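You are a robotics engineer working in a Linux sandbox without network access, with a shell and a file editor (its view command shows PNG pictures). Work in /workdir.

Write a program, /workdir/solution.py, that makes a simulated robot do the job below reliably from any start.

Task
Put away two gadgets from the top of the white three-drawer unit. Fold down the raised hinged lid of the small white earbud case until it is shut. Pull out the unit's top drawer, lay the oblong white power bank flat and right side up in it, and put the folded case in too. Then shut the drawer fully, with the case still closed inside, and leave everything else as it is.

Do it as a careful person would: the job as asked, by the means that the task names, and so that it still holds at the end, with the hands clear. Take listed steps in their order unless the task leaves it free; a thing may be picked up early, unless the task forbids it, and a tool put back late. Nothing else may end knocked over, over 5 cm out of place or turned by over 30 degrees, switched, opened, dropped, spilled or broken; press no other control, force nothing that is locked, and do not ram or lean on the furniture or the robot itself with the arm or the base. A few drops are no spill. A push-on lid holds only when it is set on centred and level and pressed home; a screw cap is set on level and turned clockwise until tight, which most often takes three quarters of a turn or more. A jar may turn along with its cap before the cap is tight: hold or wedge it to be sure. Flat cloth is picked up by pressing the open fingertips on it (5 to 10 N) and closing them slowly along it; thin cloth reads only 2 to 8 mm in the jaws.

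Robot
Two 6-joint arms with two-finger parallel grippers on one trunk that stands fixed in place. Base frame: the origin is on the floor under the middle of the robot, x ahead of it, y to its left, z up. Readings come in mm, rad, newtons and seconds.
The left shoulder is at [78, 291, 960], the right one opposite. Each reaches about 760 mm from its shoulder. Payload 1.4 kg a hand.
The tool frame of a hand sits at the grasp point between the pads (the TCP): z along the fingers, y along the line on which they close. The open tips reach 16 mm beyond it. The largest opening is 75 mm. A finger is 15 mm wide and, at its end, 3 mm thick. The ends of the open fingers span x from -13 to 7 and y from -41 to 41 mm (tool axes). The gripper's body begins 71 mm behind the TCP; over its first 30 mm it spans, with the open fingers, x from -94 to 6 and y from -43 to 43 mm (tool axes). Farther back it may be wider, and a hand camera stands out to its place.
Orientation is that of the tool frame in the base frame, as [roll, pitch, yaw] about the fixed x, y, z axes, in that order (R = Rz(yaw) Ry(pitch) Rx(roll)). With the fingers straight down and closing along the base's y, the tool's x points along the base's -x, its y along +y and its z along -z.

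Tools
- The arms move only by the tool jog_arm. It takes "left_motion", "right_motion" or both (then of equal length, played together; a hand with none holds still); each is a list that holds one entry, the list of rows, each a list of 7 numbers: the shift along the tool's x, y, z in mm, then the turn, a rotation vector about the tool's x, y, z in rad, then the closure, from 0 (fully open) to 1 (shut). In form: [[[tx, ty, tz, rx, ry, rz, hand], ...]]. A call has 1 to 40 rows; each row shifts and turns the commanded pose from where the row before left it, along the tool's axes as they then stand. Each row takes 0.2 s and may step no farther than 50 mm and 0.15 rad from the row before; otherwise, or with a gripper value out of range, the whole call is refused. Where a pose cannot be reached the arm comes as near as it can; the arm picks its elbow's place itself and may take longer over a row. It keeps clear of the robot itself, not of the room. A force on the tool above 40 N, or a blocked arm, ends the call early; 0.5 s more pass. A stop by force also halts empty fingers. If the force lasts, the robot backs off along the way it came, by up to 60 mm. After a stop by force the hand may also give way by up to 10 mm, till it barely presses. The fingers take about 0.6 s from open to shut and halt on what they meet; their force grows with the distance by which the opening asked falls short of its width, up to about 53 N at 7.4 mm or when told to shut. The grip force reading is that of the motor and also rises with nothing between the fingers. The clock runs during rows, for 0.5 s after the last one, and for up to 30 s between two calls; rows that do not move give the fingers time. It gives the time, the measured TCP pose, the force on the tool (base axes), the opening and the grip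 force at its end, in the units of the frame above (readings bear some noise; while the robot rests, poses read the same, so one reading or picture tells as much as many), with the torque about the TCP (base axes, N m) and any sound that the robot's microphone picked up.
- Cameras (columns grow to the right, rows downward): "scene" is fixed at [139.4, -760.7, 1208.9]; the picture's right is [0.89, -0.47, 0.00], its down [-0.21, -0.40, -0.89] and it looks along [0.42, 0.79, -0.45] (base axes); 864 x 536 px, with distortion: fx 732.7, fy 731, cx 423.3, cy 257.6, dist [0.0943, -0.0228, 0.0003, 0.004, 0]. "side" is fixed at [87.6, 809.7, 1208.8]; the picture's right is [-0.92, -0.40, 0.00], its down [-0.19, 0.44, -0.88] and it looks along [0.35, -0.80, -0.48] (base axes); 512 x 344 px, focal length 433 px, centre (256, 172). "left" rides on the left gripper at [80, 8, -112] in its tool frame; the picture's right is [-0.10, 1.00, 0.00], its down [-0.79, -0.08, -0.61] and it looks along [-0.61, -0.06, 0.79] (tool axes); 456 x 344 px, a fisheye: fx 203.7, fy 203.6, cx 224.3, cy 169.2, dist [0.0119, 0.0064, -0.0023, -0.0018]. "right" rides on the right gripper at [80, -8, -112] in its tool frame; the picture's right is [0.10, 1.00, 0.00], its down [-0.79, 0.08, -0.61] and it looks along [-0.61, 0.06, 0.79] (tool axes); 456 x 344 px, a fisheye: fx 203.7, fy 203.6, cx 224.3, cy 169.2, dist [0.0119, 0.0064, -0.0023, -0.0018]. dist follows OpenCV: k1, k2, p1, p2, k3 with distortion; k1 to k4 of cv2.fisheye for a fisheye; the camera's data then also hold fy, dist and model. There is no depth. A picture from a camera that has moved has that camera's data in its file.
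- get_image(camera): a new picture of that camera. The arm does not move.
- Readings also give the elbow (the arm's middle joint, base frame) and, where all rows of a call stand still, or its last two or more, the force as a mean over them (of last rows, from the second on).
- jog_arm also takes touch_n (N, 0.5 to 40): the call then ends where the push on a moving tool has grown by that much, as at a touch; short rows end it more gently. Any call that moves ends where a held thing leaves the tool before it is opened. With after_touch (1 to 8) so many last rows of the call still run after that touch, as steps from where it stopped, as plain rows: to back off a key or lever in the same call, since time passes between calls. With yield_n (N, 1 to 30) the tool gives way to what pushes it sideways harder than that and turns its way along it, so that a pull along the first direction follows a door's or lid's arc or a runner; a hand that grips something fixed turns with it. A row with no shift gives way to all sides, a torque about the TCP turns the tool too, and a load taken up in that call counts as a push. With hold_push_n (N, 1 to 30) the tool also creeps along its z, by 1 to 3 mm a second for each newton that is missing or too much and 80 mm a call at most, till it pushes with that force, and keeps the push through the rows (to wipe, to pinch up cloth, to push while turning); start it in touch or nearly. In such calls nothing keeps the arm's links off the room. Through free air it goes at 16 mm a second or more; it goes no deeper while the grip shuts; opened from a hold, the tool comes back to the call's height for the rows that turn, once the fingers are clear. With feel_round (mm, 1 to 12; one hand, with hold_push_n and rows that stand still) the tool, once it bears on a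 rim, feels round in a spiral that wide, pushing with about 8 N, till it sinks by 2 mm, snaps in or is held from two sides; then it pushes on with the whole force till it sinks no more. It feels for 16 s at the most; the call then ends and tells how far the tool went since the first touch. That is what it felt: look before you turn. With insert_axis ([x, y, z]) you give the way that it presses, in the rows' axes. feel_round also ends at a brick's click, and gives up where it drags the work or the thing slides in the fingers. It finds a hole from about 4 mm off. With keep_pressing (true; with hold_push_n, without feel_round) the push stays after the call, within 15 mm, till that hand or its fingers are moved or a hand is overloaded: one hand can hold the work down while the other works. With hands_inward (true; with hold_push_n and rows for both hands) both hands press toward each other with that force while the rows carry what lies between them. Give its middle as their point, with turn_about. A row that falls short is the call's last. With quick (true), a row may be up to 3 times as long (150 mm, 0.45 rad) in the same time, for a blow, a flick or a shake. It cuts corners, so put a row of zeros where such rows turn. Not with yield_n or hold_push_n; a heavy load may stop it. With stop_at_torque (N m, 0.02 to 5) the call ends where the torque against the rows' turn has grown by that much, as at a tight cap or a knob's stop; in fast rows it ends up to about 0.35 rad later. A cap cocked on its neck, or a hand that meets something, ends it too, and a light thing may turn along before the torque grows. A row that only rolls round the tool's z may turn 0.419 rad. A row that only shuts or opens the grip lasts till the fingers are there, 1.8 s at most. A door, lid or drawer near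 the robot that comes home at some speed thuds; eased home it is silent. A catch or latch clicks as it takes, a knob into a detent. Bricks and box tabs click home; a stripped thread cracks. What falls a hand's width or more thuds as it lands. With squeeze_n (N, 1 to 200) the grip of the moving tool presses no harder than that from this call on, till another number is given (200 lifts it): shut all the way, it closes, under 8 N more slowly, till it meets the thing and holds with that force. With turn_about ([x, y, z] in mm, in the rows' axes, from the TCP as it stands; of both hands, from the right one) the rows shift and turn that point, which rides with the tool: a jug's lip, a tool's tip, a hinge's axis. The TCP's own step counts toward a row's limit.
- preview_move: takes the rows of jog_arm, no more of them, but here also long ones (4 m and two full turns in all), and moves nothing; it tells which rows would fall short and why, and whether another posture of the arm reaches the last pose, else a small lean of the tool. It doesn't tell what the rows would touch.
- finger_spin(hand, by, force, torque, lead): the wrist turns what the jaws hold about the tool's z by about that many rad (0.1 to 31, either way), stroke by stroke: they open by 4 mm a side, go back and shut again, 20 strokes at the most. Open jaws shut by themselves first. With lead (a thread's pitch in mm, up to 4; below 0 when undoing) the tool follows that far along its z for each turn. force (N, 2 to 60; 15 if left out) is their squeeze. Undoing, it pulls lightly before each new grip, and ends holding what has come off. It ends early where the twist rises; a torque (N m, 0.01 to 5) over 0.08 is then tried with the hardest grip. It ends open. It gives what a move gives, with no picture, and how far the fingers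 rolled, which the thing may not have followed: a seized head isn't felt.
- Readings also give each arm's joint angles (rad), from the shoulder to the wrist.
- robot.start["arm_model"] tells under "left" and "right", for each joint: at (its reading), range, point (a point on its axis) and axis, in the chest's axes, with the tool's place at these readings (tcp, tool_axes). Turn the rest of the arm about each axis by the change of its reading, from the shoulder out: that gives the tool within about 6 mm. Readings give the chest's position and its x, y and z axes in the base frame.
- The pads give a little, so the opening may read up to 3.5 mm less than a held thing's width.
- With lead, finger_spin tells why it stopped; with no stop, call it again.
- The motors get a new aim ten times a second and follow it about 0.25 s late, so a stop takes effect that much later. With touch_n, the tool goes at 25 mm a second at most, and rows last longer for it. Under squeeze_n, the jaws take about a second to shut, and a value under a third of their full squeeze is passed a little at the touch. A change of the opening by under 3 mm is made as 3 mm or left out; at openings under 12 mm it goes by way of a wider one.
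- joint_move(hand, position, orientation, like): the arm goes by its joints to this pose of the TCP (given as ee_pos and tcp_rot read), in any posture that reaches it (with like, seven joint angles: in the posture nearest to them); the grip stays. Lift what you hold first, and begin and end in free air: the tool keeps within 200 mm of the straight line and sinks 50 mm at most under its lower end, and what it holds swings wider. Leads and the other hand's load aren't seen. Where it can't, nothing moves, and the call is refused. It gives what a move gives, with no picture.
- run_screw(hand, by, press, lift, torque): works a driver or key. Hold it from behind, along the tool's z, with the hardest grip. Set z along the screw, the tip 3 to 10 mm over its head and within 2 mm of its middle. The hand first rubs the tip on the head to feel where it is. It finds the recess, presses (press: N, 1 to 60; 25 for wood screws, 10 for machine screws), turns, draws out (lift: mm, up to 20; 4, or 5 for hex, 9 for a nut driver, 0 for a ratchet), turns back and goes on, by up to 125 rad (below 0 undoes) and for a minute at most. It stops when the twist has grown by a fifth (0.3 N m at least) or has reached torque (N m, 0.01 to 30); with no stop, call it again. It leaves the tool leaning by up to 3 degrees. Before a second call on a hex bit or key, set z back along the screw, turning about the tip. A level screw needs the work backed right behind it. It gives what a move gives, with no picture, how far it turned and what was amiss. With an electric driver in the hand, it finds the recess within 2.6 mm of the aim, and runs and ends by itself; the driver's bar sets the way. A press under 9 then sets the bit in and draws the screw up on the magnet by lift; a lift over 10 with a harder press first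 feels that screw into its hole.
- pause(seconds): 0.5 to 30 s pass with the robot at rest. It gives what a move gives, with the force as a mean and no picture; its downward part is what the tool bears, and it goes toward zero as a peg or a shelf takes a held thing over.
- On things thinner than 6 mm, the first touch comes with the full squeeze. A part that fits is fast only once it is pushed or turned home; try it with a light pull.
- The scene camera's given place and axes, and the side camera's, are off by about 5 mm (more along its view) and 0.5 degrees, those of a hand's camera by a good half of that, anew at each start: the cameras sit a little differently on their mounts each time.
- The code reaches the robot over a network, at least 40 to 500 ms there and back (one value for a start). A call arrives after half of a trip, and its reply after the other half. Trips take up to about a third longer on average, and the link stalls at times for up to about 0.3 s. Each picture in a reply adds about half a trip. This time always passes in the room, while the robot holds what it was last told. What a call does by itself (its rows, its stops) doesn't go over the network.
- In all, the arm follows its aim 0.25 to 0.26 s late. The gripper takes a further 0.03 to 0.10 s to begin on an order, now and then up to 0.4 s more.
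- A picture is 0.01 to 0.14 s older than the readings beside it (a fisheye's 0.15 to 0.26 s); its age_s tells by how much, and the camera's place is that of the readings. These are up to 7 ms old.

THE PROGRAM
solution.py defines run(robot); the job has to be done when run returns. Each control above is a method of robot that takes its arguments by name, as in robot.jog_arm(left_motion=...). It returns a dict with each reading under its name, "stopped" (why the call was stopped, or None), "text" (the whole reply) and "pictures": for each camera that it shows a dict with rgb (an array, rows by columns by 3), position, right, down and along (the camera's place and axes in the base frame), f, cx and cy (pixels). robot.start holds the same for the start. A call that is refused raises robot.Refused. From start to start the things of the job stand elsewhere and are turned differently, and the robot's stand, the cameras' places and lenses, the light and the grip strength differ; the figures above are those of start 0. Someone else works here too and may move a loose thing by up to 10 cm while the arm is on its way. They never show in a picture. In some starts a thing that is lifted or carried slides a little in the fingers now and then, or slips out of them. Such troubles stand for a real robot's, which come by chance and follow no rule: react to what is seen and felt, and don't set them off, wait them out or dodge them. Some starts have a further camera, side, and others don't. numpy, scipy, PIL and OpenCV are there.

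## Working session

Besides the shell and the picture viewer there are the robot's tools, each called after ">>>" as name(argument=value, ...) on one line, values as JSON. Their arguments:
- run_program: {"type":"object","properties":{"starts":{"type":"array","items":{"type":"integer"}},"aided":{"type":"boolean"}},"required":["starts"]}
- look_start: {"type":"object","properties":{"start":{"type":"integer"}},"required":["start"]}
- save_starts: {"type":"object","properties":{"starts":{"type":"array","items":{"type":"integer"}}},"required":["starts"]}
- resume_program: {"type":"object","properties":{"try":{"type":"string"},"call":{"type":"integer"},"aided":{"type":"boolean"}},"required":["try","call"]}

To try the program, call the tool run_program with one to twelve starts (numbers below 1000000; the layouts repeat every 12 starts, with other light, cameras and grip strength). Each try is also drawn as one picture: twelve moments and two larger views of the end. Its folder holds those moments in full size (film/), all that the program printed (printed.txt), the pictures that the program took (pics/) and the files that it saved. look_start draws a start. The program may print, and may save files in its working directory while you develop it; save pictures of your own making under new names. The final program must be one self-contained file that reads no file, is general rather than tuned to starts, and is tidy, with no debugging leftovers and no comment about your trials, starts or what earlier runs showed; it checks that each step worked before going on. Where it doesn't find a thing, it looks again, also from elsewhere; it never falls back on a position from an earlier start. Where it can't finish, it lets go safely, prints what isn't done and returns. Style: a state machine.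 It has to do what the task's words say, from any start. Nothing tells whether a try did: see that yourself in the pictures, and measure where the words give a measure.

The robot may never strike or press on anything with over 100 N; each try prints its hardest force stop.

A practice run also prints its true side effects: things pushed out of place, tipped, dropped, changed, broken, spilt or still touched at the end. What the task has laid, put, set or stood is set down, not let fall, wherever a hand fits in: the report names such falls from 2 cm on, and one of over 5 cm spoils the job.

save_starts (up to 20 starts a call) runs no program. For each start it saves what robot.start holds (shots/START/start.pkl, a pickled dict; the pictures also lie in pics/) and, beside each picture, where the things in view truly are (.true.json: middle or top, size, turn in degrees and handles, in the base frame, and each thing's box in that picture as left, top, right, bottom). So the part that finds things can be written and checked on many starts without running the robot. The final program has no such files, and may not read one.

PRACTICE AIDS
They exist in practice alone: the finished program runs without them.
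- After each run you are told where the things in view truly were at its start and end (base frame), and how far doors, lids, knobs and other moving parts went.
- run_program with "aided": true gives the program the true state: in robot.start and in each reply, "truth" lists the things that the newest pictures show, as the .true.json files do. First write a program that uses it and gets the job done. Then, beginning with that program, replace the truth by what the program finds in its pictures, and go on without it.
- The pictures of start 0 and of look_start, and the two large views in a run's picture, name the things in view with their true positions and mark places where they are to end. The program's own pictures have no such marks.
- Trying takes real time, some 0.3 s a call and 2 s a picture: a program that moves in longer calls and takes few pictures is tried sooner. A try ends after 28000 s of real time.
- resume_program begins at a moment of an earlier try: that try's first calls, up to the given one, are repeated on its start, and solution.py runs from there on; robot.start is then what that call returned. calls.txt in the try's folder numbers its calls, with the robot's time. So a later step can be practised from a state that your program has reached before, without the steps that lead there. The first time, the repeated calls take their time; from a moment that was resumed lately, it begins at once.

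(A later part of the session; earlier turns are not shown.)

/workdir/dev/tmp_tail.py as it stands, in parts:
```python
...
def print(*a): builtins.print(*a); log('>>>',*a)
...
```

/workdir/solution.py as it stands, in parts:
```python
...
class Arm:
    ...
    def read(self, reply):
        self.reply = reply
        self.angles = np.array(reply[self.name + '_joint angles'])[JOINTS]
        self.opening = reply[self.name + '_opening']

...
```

>>> run_program(starts=[86,87,88,89,90,91,92,93,94,95,96,97], aided=false)

```text
start 86: the program ran to its end; ended at 344 s after 174 calls; force stops 0; side effects: none; picture: runs/056_start86/film.png
truly, at the start (base frame, mm): earbud case lid middle [619.0, -40.0, 741.0], turned to 100.0 degrees (shut 0.0, open 100.0); white unit top drawer middle [625.0, 31.0, 531.0], slid to 12.0 (shut 0.0, open 240.0); white power bank middle [600.0, 80.0, 707.0], turned -90.0 degrees; white unit top drawer top [688.0, 35.0, 464.0], turned -87.0 degrees; earbud case middle [590.0, -40.0, 709.0], turned -90.0 degrees; microphone cable middle [362.0, -268.0, 1264.0]; microphone arm lower link middle [671.0, -211.0, 990.0], turned to -0.0 degrees (shut -10.0, open 25.0); microphone arm swivel middle [665.0, -209.0, 788.0], turned to 0.0 degrees (shut -50.0, open 35.0)
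truly, at the end (base frame, mm): earbud case lid middle [647.0, 52.0, 485.0], turned to -0.0 degrees (shut 0.0, open 100.0); white unit top drawer middle [637.0, 32.0, 531.0], slid to -0.0 (shut 0.0, open 240.0); white power bank middle [649.0, -56.0, 471.0], turned -73.0 degrees; white unit top drawer top [700.0, 36.0, 464.0], turned -87.0 degrees; microphone cable middle [362.0, -268.0, 1264.0]; microphone arm lower link middle [671.0, -211.0, 990.0], turned to -0.0 degrees (shut -10.0, open 25.0); microphone arm swivel middle [665.0, -209.0, 788.0], turned to 0.0 degrees (shut -50.0, open 35.0); headphone plug middle [734.0, -426.0, 765.0], turned -88.0 degrees
truly, parts that move: earbud case lid turns from 0 (shut) to 100 (open) degrees: 100 at the start, -0 to 100 on the way, -0 at the end; white unit top drawer slides from 0 (shut) to 240 (open) mm: 12 at the start, -0 to 206 on the way, -0 at the end; microphone arm lower link turns from -10 (shut) to 25 (open) degrees: -0 at the start, -0 to -0 on the way, -0 at the end; microphone arm swivel turns from -50 (shut) to 35 (open) degrees: 0 at the start, 0 to 0 on the way, 0 at the end; audio interface monitor knob turns from 0 (shut) to 270 (open) degrees: 180 at the start, 180 to 180 on the way, 180 at the end; audio interface gain knob turns from 0 (shut) to 270 (open) degrees: 0 at the start, 0 to 0 on the way, 0 at the end; white unit middle drawer slides from 0 (shut) to 240 (open) mm: 0 at the start, 0 to 0 on the way, 0 at the end; white unit bottom drawer slides from 0 (shut) to 240 (open) mm: 0 at the start, 0 to 0 on the way, 0 at the end

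start 87: the program ran to its end; ended at 362 s after 172 calls; force stops 0; side effects: none; picture: runs/056_start87/film.png
truly, at the start (base frame, mm): earbud case lid middle [619.0, -40.0, 741.0], turned to 100.0 degrees (shut 0.0, open 100.0); white unit top drawer middle [625.0, 31.0, 531.0], slid to 12.0 (shut 0.0, open 240.0); white power bank middle [600.0, 80.0, 707.0], turned -90.0 degrees; white unit top drawer top [688.0, 35.0, 464.0], turned -87.0 degrees; earbud case middle [590.0, -40.0, 709.0], turned -90.0 degrees; microphone cable middle [362.0, -268.0, 1264.0]; microphone arm lower link middle [671.0, -211.0, 990.0], turned to -0.0 degrees (shut -10.0, open 25.0); microphone arm swivel middle [665.0, -209.0, 788.0], turned to 0.0 degrees (shut -50.0, open 35.0)
truly, at the end (base frame, mm): earbud case lid middle [651.0, 52.0, 485.0], turned to -0.0 degrees (shut 0.0, open 100.0); white unit top drawer middle [637.0, 32.0, 531.0], slid to -0.0 (shut 0.0, open 240.0); white power bank middle [651.0, -61.0, 471.0], turned -74.0 degrees; white unit top drawer top [700.0, 36.0, 464.0], turned -87.0 degrees; microphone cable middle [362.0, -268.0, 1264.0]; microphone arm lower link middle [671.0, -211.0, 990.0], turned to -0.0 degrees (shut -10.0, open 25.0); headphone plug middle [734.0, -426.0, 765.0], turned -88.0 degrees
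truly, parts that move: earbud case lid turns from 0 (shut) to 100 (open) degrees: 100 at the start, -0 to 100 on the way, -0 at the end; white unit top drawer slides from 0 (shut) to 240 (open) mm: 12 at the start, -0 to 206.7 on the way, -0 at the end; microphone arm lower link turns from -10 (shut) to 25 (open) degrees: -0 at the start, -0 to -0 on the way, -0 at the end; microphone arm swivel turns from -50 (shut) to 35 (open) degrees: 0 at the start, 0 to 0 on the way, 0 at the end; audio interface monitor knob turns from 0 (shut) to 270 (open) degrees: 180 at the start, 180 to 180 on the way, 180 at the end; audio interface gain knob turns from 0 (shut) to 270 (open) degrees: 0 at the start, 0 to 0 on the way, 0 at the end; white unit middle drawer slides from 0 (shut) to 240 (open) mm: 0 at the start, 0 to 0 on the way, 0 at the end; white unit bottom drawer slides from 0 (shut) to 240 (open) mm: 0 at the start, 0 to 0 on the way, 0 at the end

start 88: the program ran to its end; ended at 336 s after 160 calls; force stops 0; side effects: none; picture: runs/056_start88/film.png
truly, at the start (base frame, mm): earbud case lid middle [619.0, -40.0, 741.0], turned to 100.0 degrees (shut 0.0, open 100.0); white unit top drawer middle [625.0, 31.0, 531.0], slid to 12.0 (shut 0.0, open 240.0); white power bank middle [600.0, 80.0, 707.0], turned -90.0 degrees; white unit top drawer top [688.0, 35.0, 464.0], turned -87.0 degrees; earbud case middle [590.0, -40.0, 709.0], turned -90.0 degrees; microphone cable middle [362.0, -268.0, 1264.0]; microphone arm lower link middle [671.0, -211.0, 990.0], turned to -0.0 degrees (shut -10.0, open 25.0); microphone arm swivel middle [665.0, -209.0, 788.0], turned to 0.0 degrees (shut -50.0, open 35.0)
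truly, at the end (base frame, mm): earbud case lid middle [638.0, 68.0, 485.0], turned to -0.0 degrees (shut 0.0, open 100.0); white unit top drawer middle [637.0, 32.0, 531.0], slid to 0.0 (shut 0.0, open 240.0); white power bank middle [655.0, -59.0, 471.0], turned -71.0 degrees; white unit top drawer top [700.0, 36.0, 464.0], turned -87.0 degrees; earbud case middle [638.0, 68.0, 473.0], turned -11.0 degrees; microphone cable middle [362.0, -268.0, 1264.0]; microphone arm swivel middle [665.0, -209.0, 788.0], turned to 0.0 degrees (shut -50.0, open 35.0); microphone arm lower link middle [671.0, -211.0, 990.0], turned to -0.0 degrees (shut -10.0, open 25.0); headphone plug middle [734.0, -426.0, 765.0], turned -88.0 degrees
truly, parts that move: earbud case lid turns from 0 (shut) to 100 (open) degrees: 100 at the start, -0 to 100 on the way, -0 at the end; white unit top drawer slides from 0 (shut) to 240 (open) mm: 12 at the start, -0 to 193.7 on the way, 0 at the end; microphone arm lower link turns from -10 (shut) to 25 (open) degrees: -0 at the start, -0 to -0 on the way, -0 at the end; microphone arm swivel turns from -50 (shut) to 35 (open) degrees: 0 at the start, 0 to 0 on the way, 0 at the end; audio interface low cut key slides from 0 (shut) to 2 (open) mm: -0 at the start, -0 to -0 on the way, -0 at the end; audio interface phantom key slides from 0 (shut) to 2 (open) mm: -0 at the start, -0 to -0 on the way, -0 at the end; audio interface mono key slides from 0 (shut) to 2 (open) mm: -0 at the start, -0 to -0 on the way, -0 at the end; audio interface pad slides from 0 (shut) to 2 (open) mm: -0 at the start, -0 to -0 on the way, -0 at the end

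start 89: the program ran to its end; ended at 373 s after 201 calls; force stops 0; side effects: none; picture: runs/056_start89/film.png
truly, at the start (base frame, mm): earbud case lid middle [569.0, -40.0, 741.0], turned to 100.0 degrees (shut 0.0, open 100.0); white unit top drawer middle [575.0, 31.0, 531.0], slid to 12.0 (shut 0.0, open 240.0); white power bank middle [550.0, 80.0, 707.0], turned -90.0 degrees; earbud case middle [540.0, -40.0, 709.0], turned -90.0 degrees; microphone arm swivel middle [615.0, -209.0, 788.0], turned to 0.0 degrees (shut -50.0, open 35.0); microphone arm lower link middle [624.0, -210.0, 990.0], turned to 0.9 degrees (shut -10.0, open 25.0); white gaming headset middle [685.0, -99.0, 783.0], turned -90.0 degrees; microphone cable to the interface middle [722.0, -243.0, 758.0]; audio interface dim key middle [722.0, -307.0, 788.0], slid to -0.0 (shut 0.0, open 2.0); audio interface mute key middle [723.0, -340.0, 788.0], slid to -0.0 (shut 0.0, open 2.0); audio interface low cut key middle [755.0, -306.0, 796.0], slid to -0.0 (shut 0.0, open 2.0); headphone plug middle [684.0, -426.0, 765.0], turned -88.0 degrees
truly, at the end (base frame, mm): earbud case lid middle [609.0, 80.0, 485.0], turned to -0.0 degrees (shut 0.0, open 100.0); white unit top drawer middle [587.0, 32.0, 531.0], slid to -0.0 (shut 0.0, open 240.0); white power bank middle [612.0, -65.0, 471.0], turned -87.0 degrees; white unit top drawer top [650.0, 36.0, 464.0], turned -87.0 degrees; earbud case middle [609.0, 80.0, 473.0], turned -11.0 degrees; microphone arm swivel middle [615.0, -209.0, 788.0], turned to 0.0 degrees (shut -50.0, open 35.0); microphone arm lower link middle [624.0, -210.0, 990.0], turned to 0.9 degrees (shut -10.0, open 25.0); headphone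 plug middle [684.0, -426.0, 765.0], turned -88.0 degrees; audio interface mute key middle [723.0, -340.0, 788.0], slid to -0.0 (shut 0.0, open 2.0); audio interface dim key middle [722.0, -307.0, 788.0], slid to -0.0 (shut 0.0, open 2.0); audio interface monitor knob middle [734.0, -406.0, 797.0], turned to 180.0 degrees (shut 0.0, open 270.0); microphone cable to the interface middle [722.0, -243.0, 758.0]; audio interface low cut key middle [755.0, -306.0, 796.0], slid to -0.0 (shut 0.0, open 2.0)
truly, parts that move: earbud case lid turns from 0 (shut) to 100 (open) degrees: 100 at the start, -0 to 100 on the way, -0 at the end; white unit top drawer slides from 0 (shut) to 240 (open) mm: 12 at the start, -0 to 229.5 on the way, -0 at the end; microphone arm swivel turns from -50 (shut) to 35 (open) degrees: 0 at the start, 0 to 0 on the way, 0 at the end; microphone arm lower link turns from -10 (shut) to 25 (open) degrees: 0.9 at the start, 0.9 to 0.9 on the way, 0.9 at the end; audio interface dim key slides from 0 (shut) to 2 (open) mm: -0 at the start, -0 to -0 on the way, -0 at the end; audio interface mute key slides from 0 (shut) to 2 (open) mm: -0 at the start, -0 to -0 on the way, -0 at the end; audio interface low cut key slides from 0 (shut) to 2 (open) mm: -0 at the start, -0 to -0 on the way, -0 at the end; audio interface monitor knob turns from 0 (shut) to 270 (open) degrees: 180 at the start, 180 to 180 on the way, 180 at the end

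start 90: the program ran to its end; ended at 311 s after 156 calls; force stops 0; side effects: none; picture: runs/056_start90/film.png
truly, at the start (base frame, mm): earbud case lid middle [619.0, -40.0, 741.0], turned to 100.0 degrees (shut 0.0, open 100.0); white unit top drawer middle [625.0, 31.0, 531.0], slid to 12.0 (shut 0.0, open 240.0); white power bank middle [600.0, 80.0, 707.0], turned -90.0 degrees; white unit top drawer top [688.0, 35.0, 464.0], turned -87.0 degrees; earbud case middle [590.0, -40.0, 709.0], turned -90.0 degrees; microphone arm lower link middle [671.0, -211.0, 990.0], turned to -0.0 degrees (shut -10.0, open 25.0); microphone arm swivel middle [665.0, -209.0, 788.0], turned to 0.0 degrees (shut -50.0, open 35.0); white gaming headset middle [735.0, -99.0, 783.0], turned -90.0 degrees
truly, at the end (base frame, mm): earbud case lid middle [646.0, 55.0, 485.0], turned to -0.0 degrees (shut 0.0, open 100.0); white unit top drawer middle [637.0, 32.0, 531.0], slid to 0.0 (shut 0.0, open 240.0); white power bank middle [645.0, -62.0, 471.0], turned -73.0 degrees; white unit top drawer top [700.0, 36.0, 464.0], turned -87.0 degrees; earbud case middle [646.0, 55.0, 473.0], turned -11.0 degrees; microphone arm swivel middle [665.0, -209.0, 788.0], turned to 0.0 degrees (shut -50.0, open 35.0); microphone arm lower link middle [671.0, -211.0, 990.0], turned to -0.0 degrees (shut -10.0, open 25.0); headphone plug middle [734.0, -426.0, 765.0], turned -88.0 degrees
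truly, parts that move: earbud case lid turns from 0 (shut) to 100 (open) degrees: 100 at the start, -0 to 100 on the way, -0 at the end; white unit top drawer slides from 0 (shut) to 240 (open) mm: 12 at the start, -0 to 195.1 on the way, 0 at the end; microphone arm lower link turns from -10 (shut) to 25 (open) degrees: -0 at the start, -0 to -0 on the way, -0 at the end; microphone arm swivel turns from -50 (shut) to 35 (open) degrees: 0 at the start, 0 to 0 on the way, 0 at the end; audio interface monitor knob turns from 0 (shut) to 270 (open) degrees: 180 at the start, 180 to 180 on the way, 180 at the end; audio interface gain knob turns from 0 (shut) to 270 (open) degrees: 0 at the start, 0 to 0 on the way, 0 at the end; white unit middle drawer slides from 0 (shut) to 240 (open) mm: 0 at the start, 0 to 0 on the way, 0 at the end; white unit bottom drawer slides from 0 (shut) to 240 (open) mm: 0 at the start, 0 to 0 on the way, 0 at the end

start 91: the program ran to its end; ended at 330 s after 156 calls; force stops 0; side effects: none; picture: runs/056_start91/film.png
truly, at the start (base frame, mm): earbud case lid middle [619.0, -40.0, 741.0], turned to 100.0 degrees (shut 0.0, open 100.0); white unit top drawer middle [625.0, 31.0, 531.0], slid to 12.0 (shut 0.0, open 240.0); white power bank middle [600.0, 80.0, 707.0], turned -90.0 degrees; white unit top drawer top [688.0, 35.0, 464.0], turned -87.0 degrees; earbud case middle [590.0, -40.0, 709.0], turned -90.0 degrees; microphone cable middle [362.0, -268.0, 1264.0]; microphone arm lower link middle [671.0, -211.0, 990.0], turned to -0.0 degrees (shut -10.0, open 25.0); microphone arm swivel middle [665.0, -209.0, 788.0], turned to 0.0 degrees (shut -50.0, open 35.0); headset cable middle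 [768.0, 83.0, 705.0]
truly, at the end (base frame, mm): earbud case lid middle [645.0, 50.0, 485.0], turned to -0.0 degrees (shut 0.0, open 100.0); white unit top drawer middle [637.0, 32.0, 531.0], slid to 0.0 (shut 0.0, open 240.0); white power bank middle [646.0, -65.0, 471.0], turned -73.0 degrees; white unit top drawer top [700.0, 36.0, 464.0], turned -87.0 degrees; earbud case middle [645.0, 50.0, 473.0], turned -12.0 degrees; microphone cable middle [362.0, -268.0, 1264.0]; microphone arm swivel middle [665.0, -209.0, 788.0], turned to 0.0 degrees (shut -50.0, open 35.0); microphone arm lower link middle [671.0, -211.0, 990.0], turned to -0.0 degrees (shut -10.0, open 25.0); headphone plug middle [734.0, -426.0, 765.0], turned -88.0 degrees
truly, parts that move: earbud case lid turns from 0 (shut) to 100 (open) degrees: 100 at the start, -0 to 100 on the way, -0 at the end; white unit top drawer slides from 0 (shut) to 240 (open) mm: 12 at the start, -0 to 197.1 on the way, 0 at the end; microphone arm lower link turns from -10 (shut) to 25 (open) degrees: -0 at the start, -0 to -0 on the way, -0 at the end; microphone arm swivel turns from -50 (shut) to 35 (open) degrees: 0 at the start, 0 to 0 on the way, 0 at the end; audio interface dim key slides from 0 (shut) to 2 (open) mm: -0 at the start, -0 to -0 on the way, -0 at the end; audio interface low cut key slides from 0 (shut) to 2 (open) mm: -0 at the start, -0 to -0 on the way, -0 at the end; audio interface mute key slides from 0 (shut) to 2 (open) mm: -0 at the start, -0 to -0 on the way, -0 at the end; audio interface phantom key slides from 0 (shut) to 2 (open) mm: -0 at the start, -0 to -0 on the way, -0 at the end

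start 92: the program ran to its end; ended at 320 s after 155 calls; force stops 0; side effects: none; picture: runs/056_start92/film.png
truly, at the start (base frame, mm): earbud case lid middle [619.0, -40.0, 741.0], turned to 100.0 degrees (shut 0.0, open 100.0); white unit top drawer middle [625.0, 31.0, 531.0], slid to 12.0 (shut 0.0, open 240.0); white power bank middle [600.0, 80.0, 707.0], turned -90.0 degrees; white unit top drawer top [688.0, 35.0, 464.0], turned -87.0 degrees; earbud case middle [590.0, -40.0, 709.0], turned -90.0 degrees; microphone arm swivel middle [665.0, -209.0, 788.0], turned to 0.0 degrees (shut -50.0, open 35.0); microphone arm lower link middle [671.0, -211.0, 990.0], turned to -0.0 degrees (shut -10.0, open 25.0); microphone cable middle [362.0, -268.0, 1264.0]; white gaming headset middle [735.0, -99.0, 783.0], turned -90.0 degrees; microphone cable to the interface middle [772.0, -243.0, 758.0]
truly, at the end (base frame, mm): earbud case lid middle [652.0, 69.0, 485.0], turned to -0.0 degrees (shut 0.0, open 100.0); white unit top drawer middle [637.0, 32.0, 531.0], slid to -0.0 (shut 0.0, open 240.0); white power bank middle [651.0, -62.0, 471.0], turned -73.0 degrees; white unit top drawer top [700.0, 36.0, 464.0], turned -87.0 degrees; earbud case middle [652.0, 69.0, 473.0], turned -12.0 degrees; microphone cable middle [362.0, -268.0, 1264.0]; microphone arm swivel middle [665.0, -209.0, 788.0], turned to 0.0 degrees (shut -50.0, open 35.0); microphone arm lower link middle [671.0, -211.0, 990.0], turned to -0.0 degrees (shut -10.0, open 25.0); headphone plug middle [734.0, -426.0, 765.0], turned -88.0 degrees
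truly, parts that move: earbud case lid turns from 0 (shut) to 100 (open) degrees: 100 at the start, -0 to 100 on the way, -0 at the end; white unit top drawer slides from 0 (shut) to 240 (open) mm: 12 at the start, -0 to 204.1 on the way, -0 at the end; microphone arm swivel turns from -50 (shut) to 35 (open) degrees: 0 at the start, 0 to 0 on the way, 0 at the end; microphone arm lower link turns from -10 (shut) to 25 (open) degrees: -0 at the start, -0 to -0 on the way, -0 at the end; audio interface dim key slides from 0 (shut) to 2 (open) mm: -0 at the start, -0 to -0 on the way, -0 at the end; audio interface low cut key slides from 0 (shut) to 2 (open) mm: -0 at the start, -0 to -0 on the way, -0 at the end; audio interface mute key slides from 0 (shut) to 2 (open) mm: -0 at the start, -0 to -0 on the way, -0 at the end; audio interface phantom key slides from 0 (shut) to 2 (open) mm: -0 at the start, -0 to -0 on the way, -0 at the end

start 93: the program ran to its end; ended at 363 s after 167 calls; force stops 0; side effects: none; picture: runs/056_start93/film.png
truly, at the start (base frame, mm): earbud case lid middle [619.0, -40.0, 741.0], turned to 100.0 degrees (shut 0.0, open 100.0); white unit top drawer middle [625.0, 31.0, 531.0], slid to 12.0 (shut 0.0, open 240.0); white power bank middle [600.0, 80.0, 707.0], turned -90.0 degrees; white unit top drawer top [688.0, 35.0, 464.0], turned -87.0 degrees; earbud case middle [590.0, -40.0, 709.0], turned -90.0 degrees; microphone arm lower link middle [671.0, -211.0, 990.0], turned to -0.0 degrees (shut -10.0, open 25.0); microphone arm swivel middle [665.0, -209.0, 788.0], turned to 0.0 degrees (shut -50.0, open 35.0)
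truly, at the end (base frame, mm): earbud case lid middle [649.0, 73.0, 485.0], turned to -0.0 degrees (shut 0.0, open 100.0); white unit top drawer middle [637.0, 32.0, 531.0], slid to -0.0 (shut 0.0, open 240.0); white power bank middle [649.0, -58.0, 471.0], turned -72.0 degrees; white unit top drawer top [700.0, 36.0, 464.0], turned -87.0 degrees; earbud case middle [649.0, 73.0, 473.0], turned -10.0 degrees; microphone arm swivel middle [665.0, -209.0, 788.0], turned to 0.0 degrees (shut -50.0, open 35.0); microphone arm lower link middle [671.0, -211.0, 990.0], turned to -0.0 degrees (shut -10.0, open 25.0); headphone plug middle [734.0, -426.0, 765.0], turned -88.0 degrees
truly, parts that move: earbud case lid turns from 0 (shut) to 100 (open) degrees: 100 at the start, -0 to 100 on the way, -0 at the end; white unit top drawer slides from 0 (shut) to 240 (open) mm: 12 at the start, -0 to 205.8 on the way, -0 at the end; microphone arm lower link turns from -10 (shut) to 25 (open) degrees: -0 at the start, -0 to -0 on the way, -0 at the end; microphone arm swivel turns from -50 (shut) to 35 (open) degrees: 0 at the start, 0 to 0 on the way, 0 at the end; audio interface monitor knob turns from 0 (shut) to 270 (open) degrees: 180 at the start, 180 to 180 on the way, 180 at the end; audio interface gain knob turns from 0 (shut) to 270 (open) degrees: 0 at the start, 0 to 0 on the way, 0 at the end; white unit middle drawer slides from 0 (shut) to 240 (open) mm: 0 at the start, 0 to 0 on the way, 0 at the end; white unit bottom drawer slides from 0 (shut) to 240 (open) mm: 0 at the start, 0 to 0 on the way, 0 at the end

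start 94: the program ran to its end; ended at 306 s after 158 calls; force stops 0; side effects: none; picture: runs/056_start94/film.png
truly, at the start (base frame, mm): earbud case lid middle [619.0, -40.0, 741.0], turned to 100.0 degrees (shut 0.0, open 100.0); white unit top drawer middle [625.0, 31.0, 531.0], slid to 12.0 (shut 0.0, open 240.0); white power bank middle [600.0, 80.0, 707.0], turned -90.0 degrees; white unit top drawer top [688.0, 35.0, 464.0], turned -87.0 degrees; earbud case middle [590.0, -40.0, 709.0], turned -90.0 degrees; microphone arm lower link middle [671.0, -211.0, 990.0], turned to -0.0 degrees (shut -10.0, open 25.0); microphone arm swivel middle [665.0, -209.0, 788.0], turned to 0.0 degrees (shut -50.0, open 35.0)
truly, at the end (base frame, mm): earbud case lid middle [649.0, 49.0, 485.0], turned to -0.0 degrees (shut 0.0, open 100.0); white unit top drawer middle [637.0, 32.0, 531.0], slid to 0.5 (shut 0.0, open 240.0); white power bank middle [657.0, -60.0, 471.0], turned -71.0 degrees; earbud case middle [649.0, 49.0, 473.0], turned -13.0 degrees; microphone arm lower link middle [671.0, -211.0, 990.0], turned to -0.0 degrees (shut -10.0, open 25.0); microphone arm swivel middle [665.0, -209.0, 788.0], turned to 0.0 degrees (shut -50.0, open 35.0); headphone plug middle [734.0, -426.0, 765.0], turned -88.0 degrees
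truly, parts that move: earbud case lid turns from 0 (shut) to 100 (open) degrees: 100 at the start, -0 to 100 on the way, -0 at the end; white unit top drawer slides from 0 (shut) to 240 (open) mm: 12 at the start, -0 to 214.4 on the way, 0.5 at the end; microphone arm lower link turns from -10 (shut) to 25 (open) degrees: -0 at the start, -0 to -0 on the way, -0 at the end; microphone arm swivel turns from -50 (shut) to 35 (open) degrees: 0 at the start, 0 to 0 on the way, 0 at the end; audio interface monitor knob turns from 0 (shut) to 270 (open) degrees: 180 at the start, 180 to 180 on the way, 180 at the end; audio interface gain knob turns from 0 (shut) to 270 (open) degrees: 0 at the start, 0 to 0 on the way, 0 at the end; white unit middle drawer slides from 0 (shut) to 240 (open) mm: 0 at the start, 0 to 0 on the way, 0 at the end; white unit bottom drawer slides from 0 (shut) to 240 (open) mm: 0 at the start, 0 to 0 on the way, 0 at the end

start 95: the program ran to its end; ended at 306 s after 155 calls; force stops 0; side effects: none; picture: runs/056_start95/film.png
truly, at the start (base frame, mm): earbud case lid middle [619.0, -40.0, 741.0], turned to 100.0 degrees (shut 0.0, open 100.0); white unit top drawer middle [625.0, 31.0, 531.0], slid to 12.0 (shut 0.0, open 240.0); white power bank middle [600.0, 80.0, 707.0], turned -90.0 degrees; earbud case middle [590.0, -40.0, 709.0], turned -90.0 degrees; microphone arm lower link middle [671.0, -211.0, 990.0], turned to -0.0 degrees (shut -10.0, open 25.0); microphone arm swivel middle [665.0, -209.0, 788.0], turned to 0.0 degrees (shut -50.0, open 35.0); microphone cable middle [362.0, -268.0, 1264.0]; white gaming headset middle [735.0, -99.0, 783.0], turned -90.0 degrees; microphone cable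 to the interface middle [772.0, -243.0, 758.0]
truly, at the end (base frame, mm): earbud case lid middle [655.0, 60.0, 485.0], turned to -0.0 degrees (shut 0.0, open 100.0); white unit top drawer middle [637.0, 32.0, 531.0], slid to -0.0 (shut 0.0, open 240.0); white power bank middle [646.0, -62.0, 471.0], turned -72.0 degrees; white unit top drawer top [700.0, 36.0, 464.0], turned -87.0 degrees; earbud case middle [655.0, 60.0, 473.0], turned -11.0 degrees; microphone cable middle [362.0, -268.0, 1264.0]; microphone arm swivel middle [665.0, -209.0, 788.0], turned to 0.0 degrees (shut -50.0, open 35.0); microphone arm lower link middle [671.0, -211.0, 990.0], turned to -0.0 degrees (shut -10.0, open 25.0); headphone plug middle [734.0, -426.0, 765.0], turned -88.0 degrees
truly, parts that move: earbud case lid turns from 0 (shut) to 100 (open) degrees: 100 at the start, -0 to 100 on the way, -0 at the end; white unit top drawer slides from 0 (shut) to 240 (open) mm: 12 at the start, -0 to 195.4 on the way, -0 at the end; microphone arm lower link turns from -10 (shut) to 25 (open) degrees: -0 at the start, -0 to -0 on the way, -0 at the end; microphone arm swivel turns from -50 (shut) to 35 (open) degrees: 0 at the start, 0 to 0 on the way, 0 at the end; audio interface dim key slides from 0 (shut) to 2 (open) mm: -0 at the start, -0 to -0 on the way, -0 at the end; audio interface low cut key slides from 0 (shut) to 2 (open) mm: -0 at the start, -0 to -0 on the way, -0 at the end; audio interface monitor knob turns from 0 (shut) to 270 (open) degrees: 180 at the start, 180 to 180 on the way, 180 at the end; audio interface gain knob turns from 0 (shut) to 270 (open) degrees: 0 at the start, 0 to 0 on the way, 0 at the end

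start 96: the program ran to its end; ended at 335 s after 167 calls; force stops 0; side effects: none; picture: runs/056_start96/film.png
truly, at the start (base frame, mm): earbud case lid middle [619.0, -40.0, 741.0], turned to 100.0 degrees (shut 0.0, open 100.0); white unit top drawer middle [625.0, 31.0, 531.0], slid to 12.0 (shut 0.0, open 240.0); white power bank middle [600.0, 80.0, 707.0], turned -90.0 degrees; white unit top drawer top [688.0, 35.0, 464.0], turned -87.0 degrees; earbud case middle [590.0, -40.0, 709.0], turned -90.0 degrees; microphone cable middle [362.0, -268.0, 1264.0]; microphone arm lower link middle [671.0, -211.0, 990.0], turned to -0.0 degrees (shut -10.0, open 25.0); microphone arm swivel middle [665.0, -209.0, 788.0], turned to 0.0 degrees (shut -50.0, open 35.0)
truly, at the end (base frame, mm): earbud case lid middle [653.0, 78.0, 485.0], turned to -0.0 degrees (shut 0.0, open 100.0); white unit top drawer middle [637.0, 32.0, 531.0], slid to -0.0 (shut 0.0, open 240.0); white power bank middle [662.0, -45.0, 471.0], turned -73.0 degrees; white unit top drawer top [700.0, 36.0, 464.0], turned -87.0 degrees; earbud case middle [653.0, 78.0, 473.0], turned -10.0 degrees; microphone cable middle [362.0, -268.0, 1264.0]; microphone arm swivel middle [665.0, -209.0, 788.0], turned to 0.0 degrees (shut -50.0, open 35.0); microphone arm lower link middle [671.0, -211.0, 990.0], turned to -0.0 degrees (shut -10.0, open 25.0); headphone plug middle [734.0, -426.0, 765.0], turned -88.0 degrees
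truly, parts that move: earbud case lid turns from 0 (shut) to 100 (open) degrees: 100 at the start, -0 to 100 on the way, -0 at the end; white unit top drawer slides from 0 (shut) to 240 (open) mm: 12 at the start, -0 to 196.4 on the way, -0 at the end; microphone arm lower link turns from -10 (shut) to 25 (open) degrees: -0 at the start, -0 to -0 on the way, -0 at the end; microphone arm swivel turns from -50 (shut) to 35 (open) degrees: 0 at the start, 0 to 0 on the way, 0 at the end; audio interface dim key slides from 0 (shut) to 2 (open) mm: -0 at the start, -0 to -0 on the way, -0 at the end; audio interface low cut key slides from 0 (shut) to 2 (open) mm: -0 at the start, -0 to -0 on the way, -0 at the end; audio interface phantom key slides from 0 (shut) to 2 (open) mm: -0 at the start, -0 to -0 on the way, -0 at the end; audio interface monitor knob turns from 0 (shut) to 270 (open) degrees: 180 at the start, 180 to 180 on the way, 180 at the end
FOLD_LID: the earbud case is not where it was

start 97: the program ran to its end; ended at 433 s after 196 calls; force stops 0; side effects: none; picture: runs/056_start97/film.png
truly, at the start (base frame, mm): earbud case lid middle [619.0, 10.0, 741.0], turned to 100.0 degrees (shut 0.0, open 100.0); white unit top drawer middle [625.0, 81.0, 531.0], slid to 12.0 (shut 0.0, open 240.0); white power bank middle [600.0, 130.0, 707.0], turned -90.0 degrees; white unit top drawer top [688.0, 85.0, 464.0], turned -87.0 degrees; earbud case middle [590.0, 10.0, 709.0], turned -90.0 degrees; microphone arm lower link middle [676.0, -160.0, 990.0], turned to 1.4 degrees (shut -10.0, open 25.0); microphone arm swivel middle [665.0, -159.0, 788.0], turned to 0.0 degrees (shut -50.0, open 35.0); white gaming headset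 middle [735.0, -49.0, 783.0], turned -90.0 degrees; microphone cable to the interface middle [772.0, -193.0, 758.0]
truly, at the end (base frame, mm): earbud case lid middle [651.0, 85.0, 485.0], turned to -0.0 degrees (shut 0.0, open 100.0); white unit top drawer middle [637.0, 82.0, 531.0], slid to -0.0 (shut 0.0, open 240.0); white unit top drawer top [700.0, 86.0, 464.0], turned -87.0 degrees; microphone arm swivel middle [665.0, -159.0, 788.0], turned to 0.0 degrees (shut -50.0, open 35.0); microphone arm lower link middle [676.0, -160.0, 990.0], turned to 1.4 degrees (shut -10.0, open 25.0); headphone plug middle [734.0, -376.0, 765.0], turned -88.0 degrees
truly, parts that move: earbud case lid turns from 0 (shut) to 100 (open) degrees: 100 at the start, -0 to 100 on the way, -0 at the end; white unit top drawer slides from 0 (shut) to 240 (open) mm: 12 at the start, -0 to 204.8 on the way, -0 at the end; microphone arm lower link turns from -10 (shut) to 25 (open) degrees: 1.4 at the start, 1.4 to 1.4 on the way, 1.4 at the end; microphone arm swivel turns from -50 (shut) to 35 (open) degrees: 0 at the start, 0 to 0 on the way, 0 at the end; audio interface mute key slides from 0 (shut) to 2 (open) mm: -0 at the start, -0 to -0 on the way, -0 at the end; audio interface pad slides from 0 (shut) to 2 (open) mm: -0 at the start, -0 to -0 on the way, -0 at the end; audio interface monitor knob turns from 0 (shut) to 270 (open) degrees: 180 at the start, 180 to 180 on the way, 180 at the end; audio interface gain knob turns from 0 (shut) to 270 (open) degrees: 0 at the start, 0 to 0 on the way, 0 at the end
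LAY: the left arm was stopped: stopped in row 6 (left hand): the held thing left the tool; the commanded pose is now the measured one
LAY: the left arm was stopped: stopped in row 6 (left hand): the held thing left the tool; the commanded pose is now the measured one
```

```bash
cd /workdir; cat dev/lastlook.py; python3 dev/lastlook.py 056; cat runs/056_start97/printed.txt; ls runs/056_start97/pics | grep png | tr '\n' ' '
```

```text
import sys, glob, os, re
from PIL import Image, ImageDraw
run=sys.argv[1]
tiles=[]
for d in sorted(glob.glob(f'runs/{run}_start*'), key=lambda s:int(s.split('start')[1])):
    files=sorted(glob.glob(d+'/pics/*.png'))
    k=max(i for i,f in enumerate(files) if f.endswith('_scene.png'))
    j=max(i for i in range(k) if files[i].endswith(('_left.png','_right.png')))
    im=Image.open(files[j]).convert('RGB').crop((140,0,320,120)).resize((390,260),Image.LANCZOS).point(lambda v:min(255,int(255*(v/150)**0.8)))
    ImageDraw.Draw(im).text((4,4),d.split('_')[1]+' '+os.path.basename(files[j]),fill=(255,0,0))
    tiles.append(im)
W=4; H=(len(tiles)+W-1)//W
out=Image.new('RGB',(W*390,H*260))
for i,t in enumerate(tiles): out.paste(t,((i%W)*390,(i//W)*260))
out.save('/tmp/last.png')
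LAY: the left arm was stopped: stopped in row 6 (left hand): the held thing left the tool; the commanded pose is now the measured one
LAY: the left arm was stopped: stopped in row 6 (left hand): the held thing left the tool; the commanded pose is now the measured one
000_left.png 000_right.png 000_scene.png 000_side.png 006_right.png 007_scene.png 008_side.png 016_left.png 020_left.png 026_left.png 042_left.png 043_scene.png 044_side.png 054_right.png 058_right.png 072_right.png 079_right.png 080_scene.png 081_side.png 089_left.png 093_left.png 105_left.png 106_scene.png 107_side.png 111_left.png 115_left.png 127_left.png 128_scene.png 129_side.png 132_left.png 137_left.png 143_left.png 146_left.png 149_left.png 163_left.png 164_scene.png 165_side.png 168_left.png 173_left.png 178_left.png 182_left.png 185_left.png 197_left.png 198_scene.png 199_side.png 203_left.png 206_left.png 223_left.png 228_left.png 
```

View /tmp/last.png

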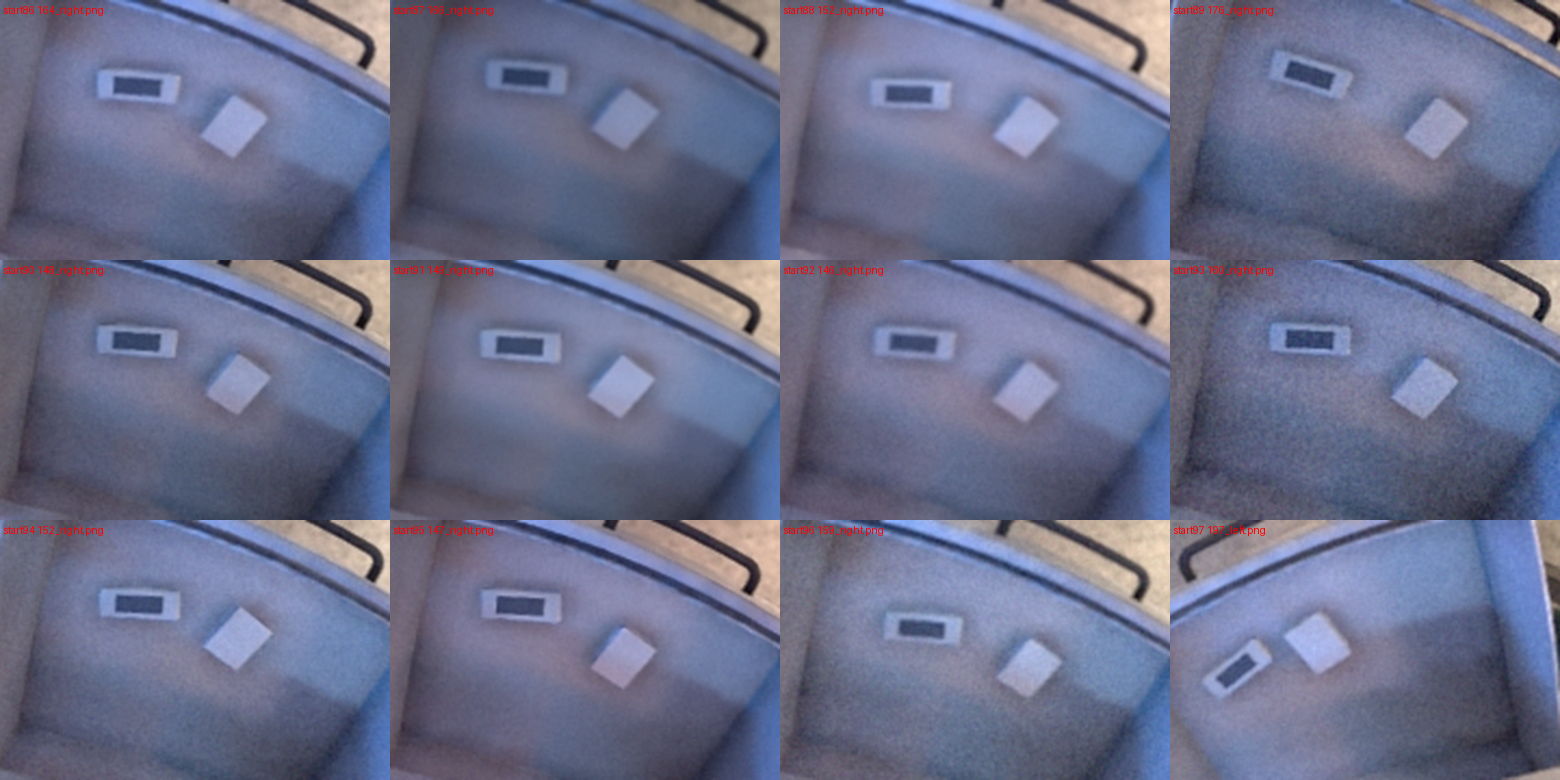

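View /workdir/runs/056_start97/film.png

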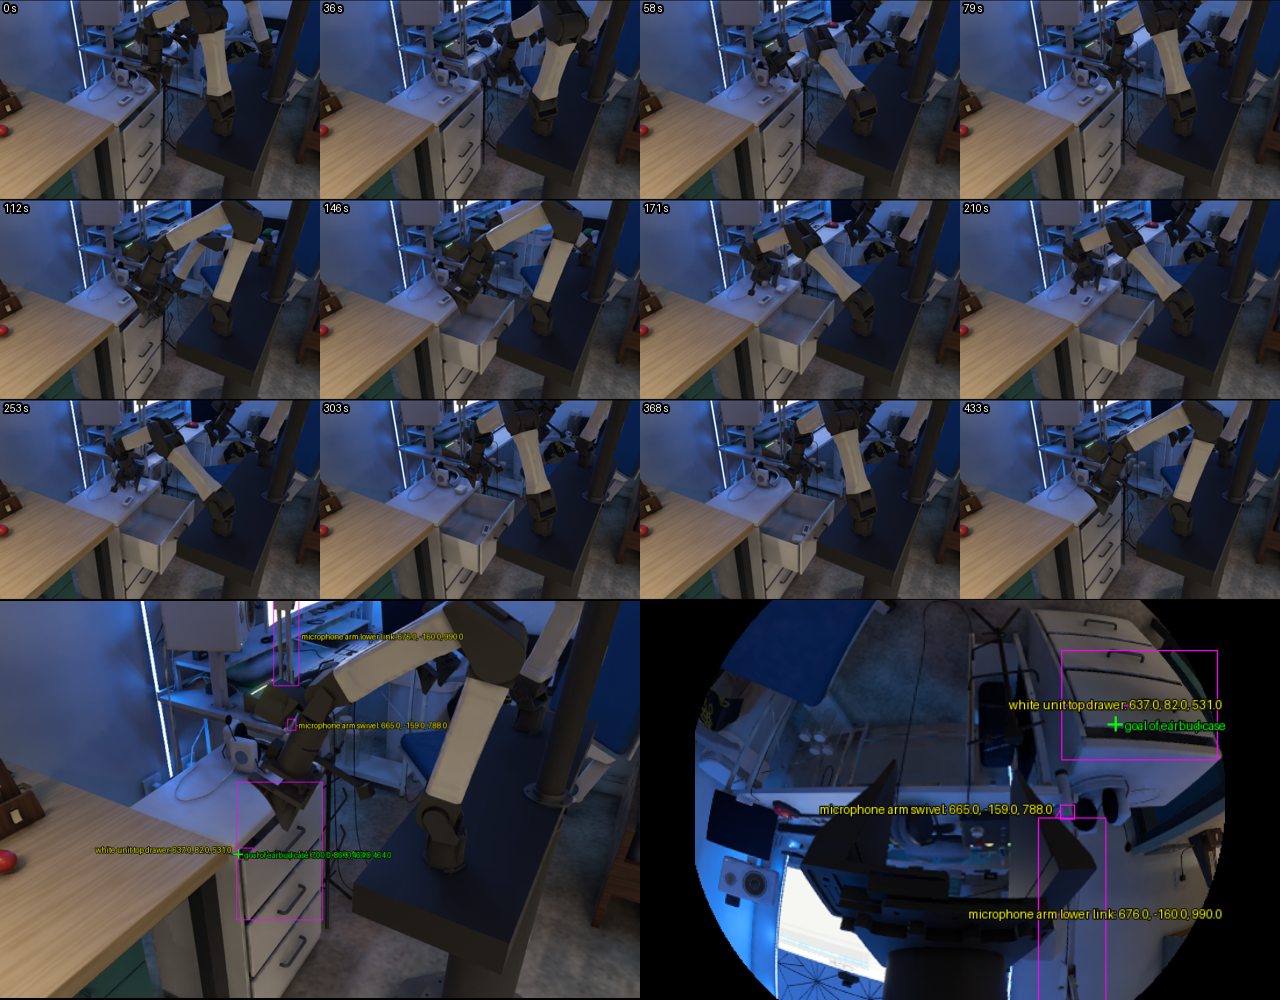

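```bash
cd /workdir; python3 -m pyflakes solution.py 2>&1 | head; python3 - <<'EOF'
import ast,re
s=open('/workdir/solution.py').read(); t=ast.parse(s)
names=[n.name for n in ast.walk(t) if isinstance(n,(ast.FunctionDef,ast.ClassDef))]+[x.id for n in t.body if isinstance(n,ast.Assign) for tg in n.targets for x in ast.walk(tg) if isinstance(x,ast.Name)]
print([n for n in names if len(re.findall(r'\b'+n+r'\b',s))<2])
print(re.findall(r'.*(?:open\(|truth|pickle|start \d|trial|TODO|debug).*',s))
EOF
cmp solution.py /tmp/solution_v56.py && echo same
```

```text
python3.13: No module named pyflakes
['fold_lid', 'open_drawer', 'open_wider', 'shut_drawer', 'draw_near', 'turn_over', 'recover', 'give_up', 'finish']
[]
same
```

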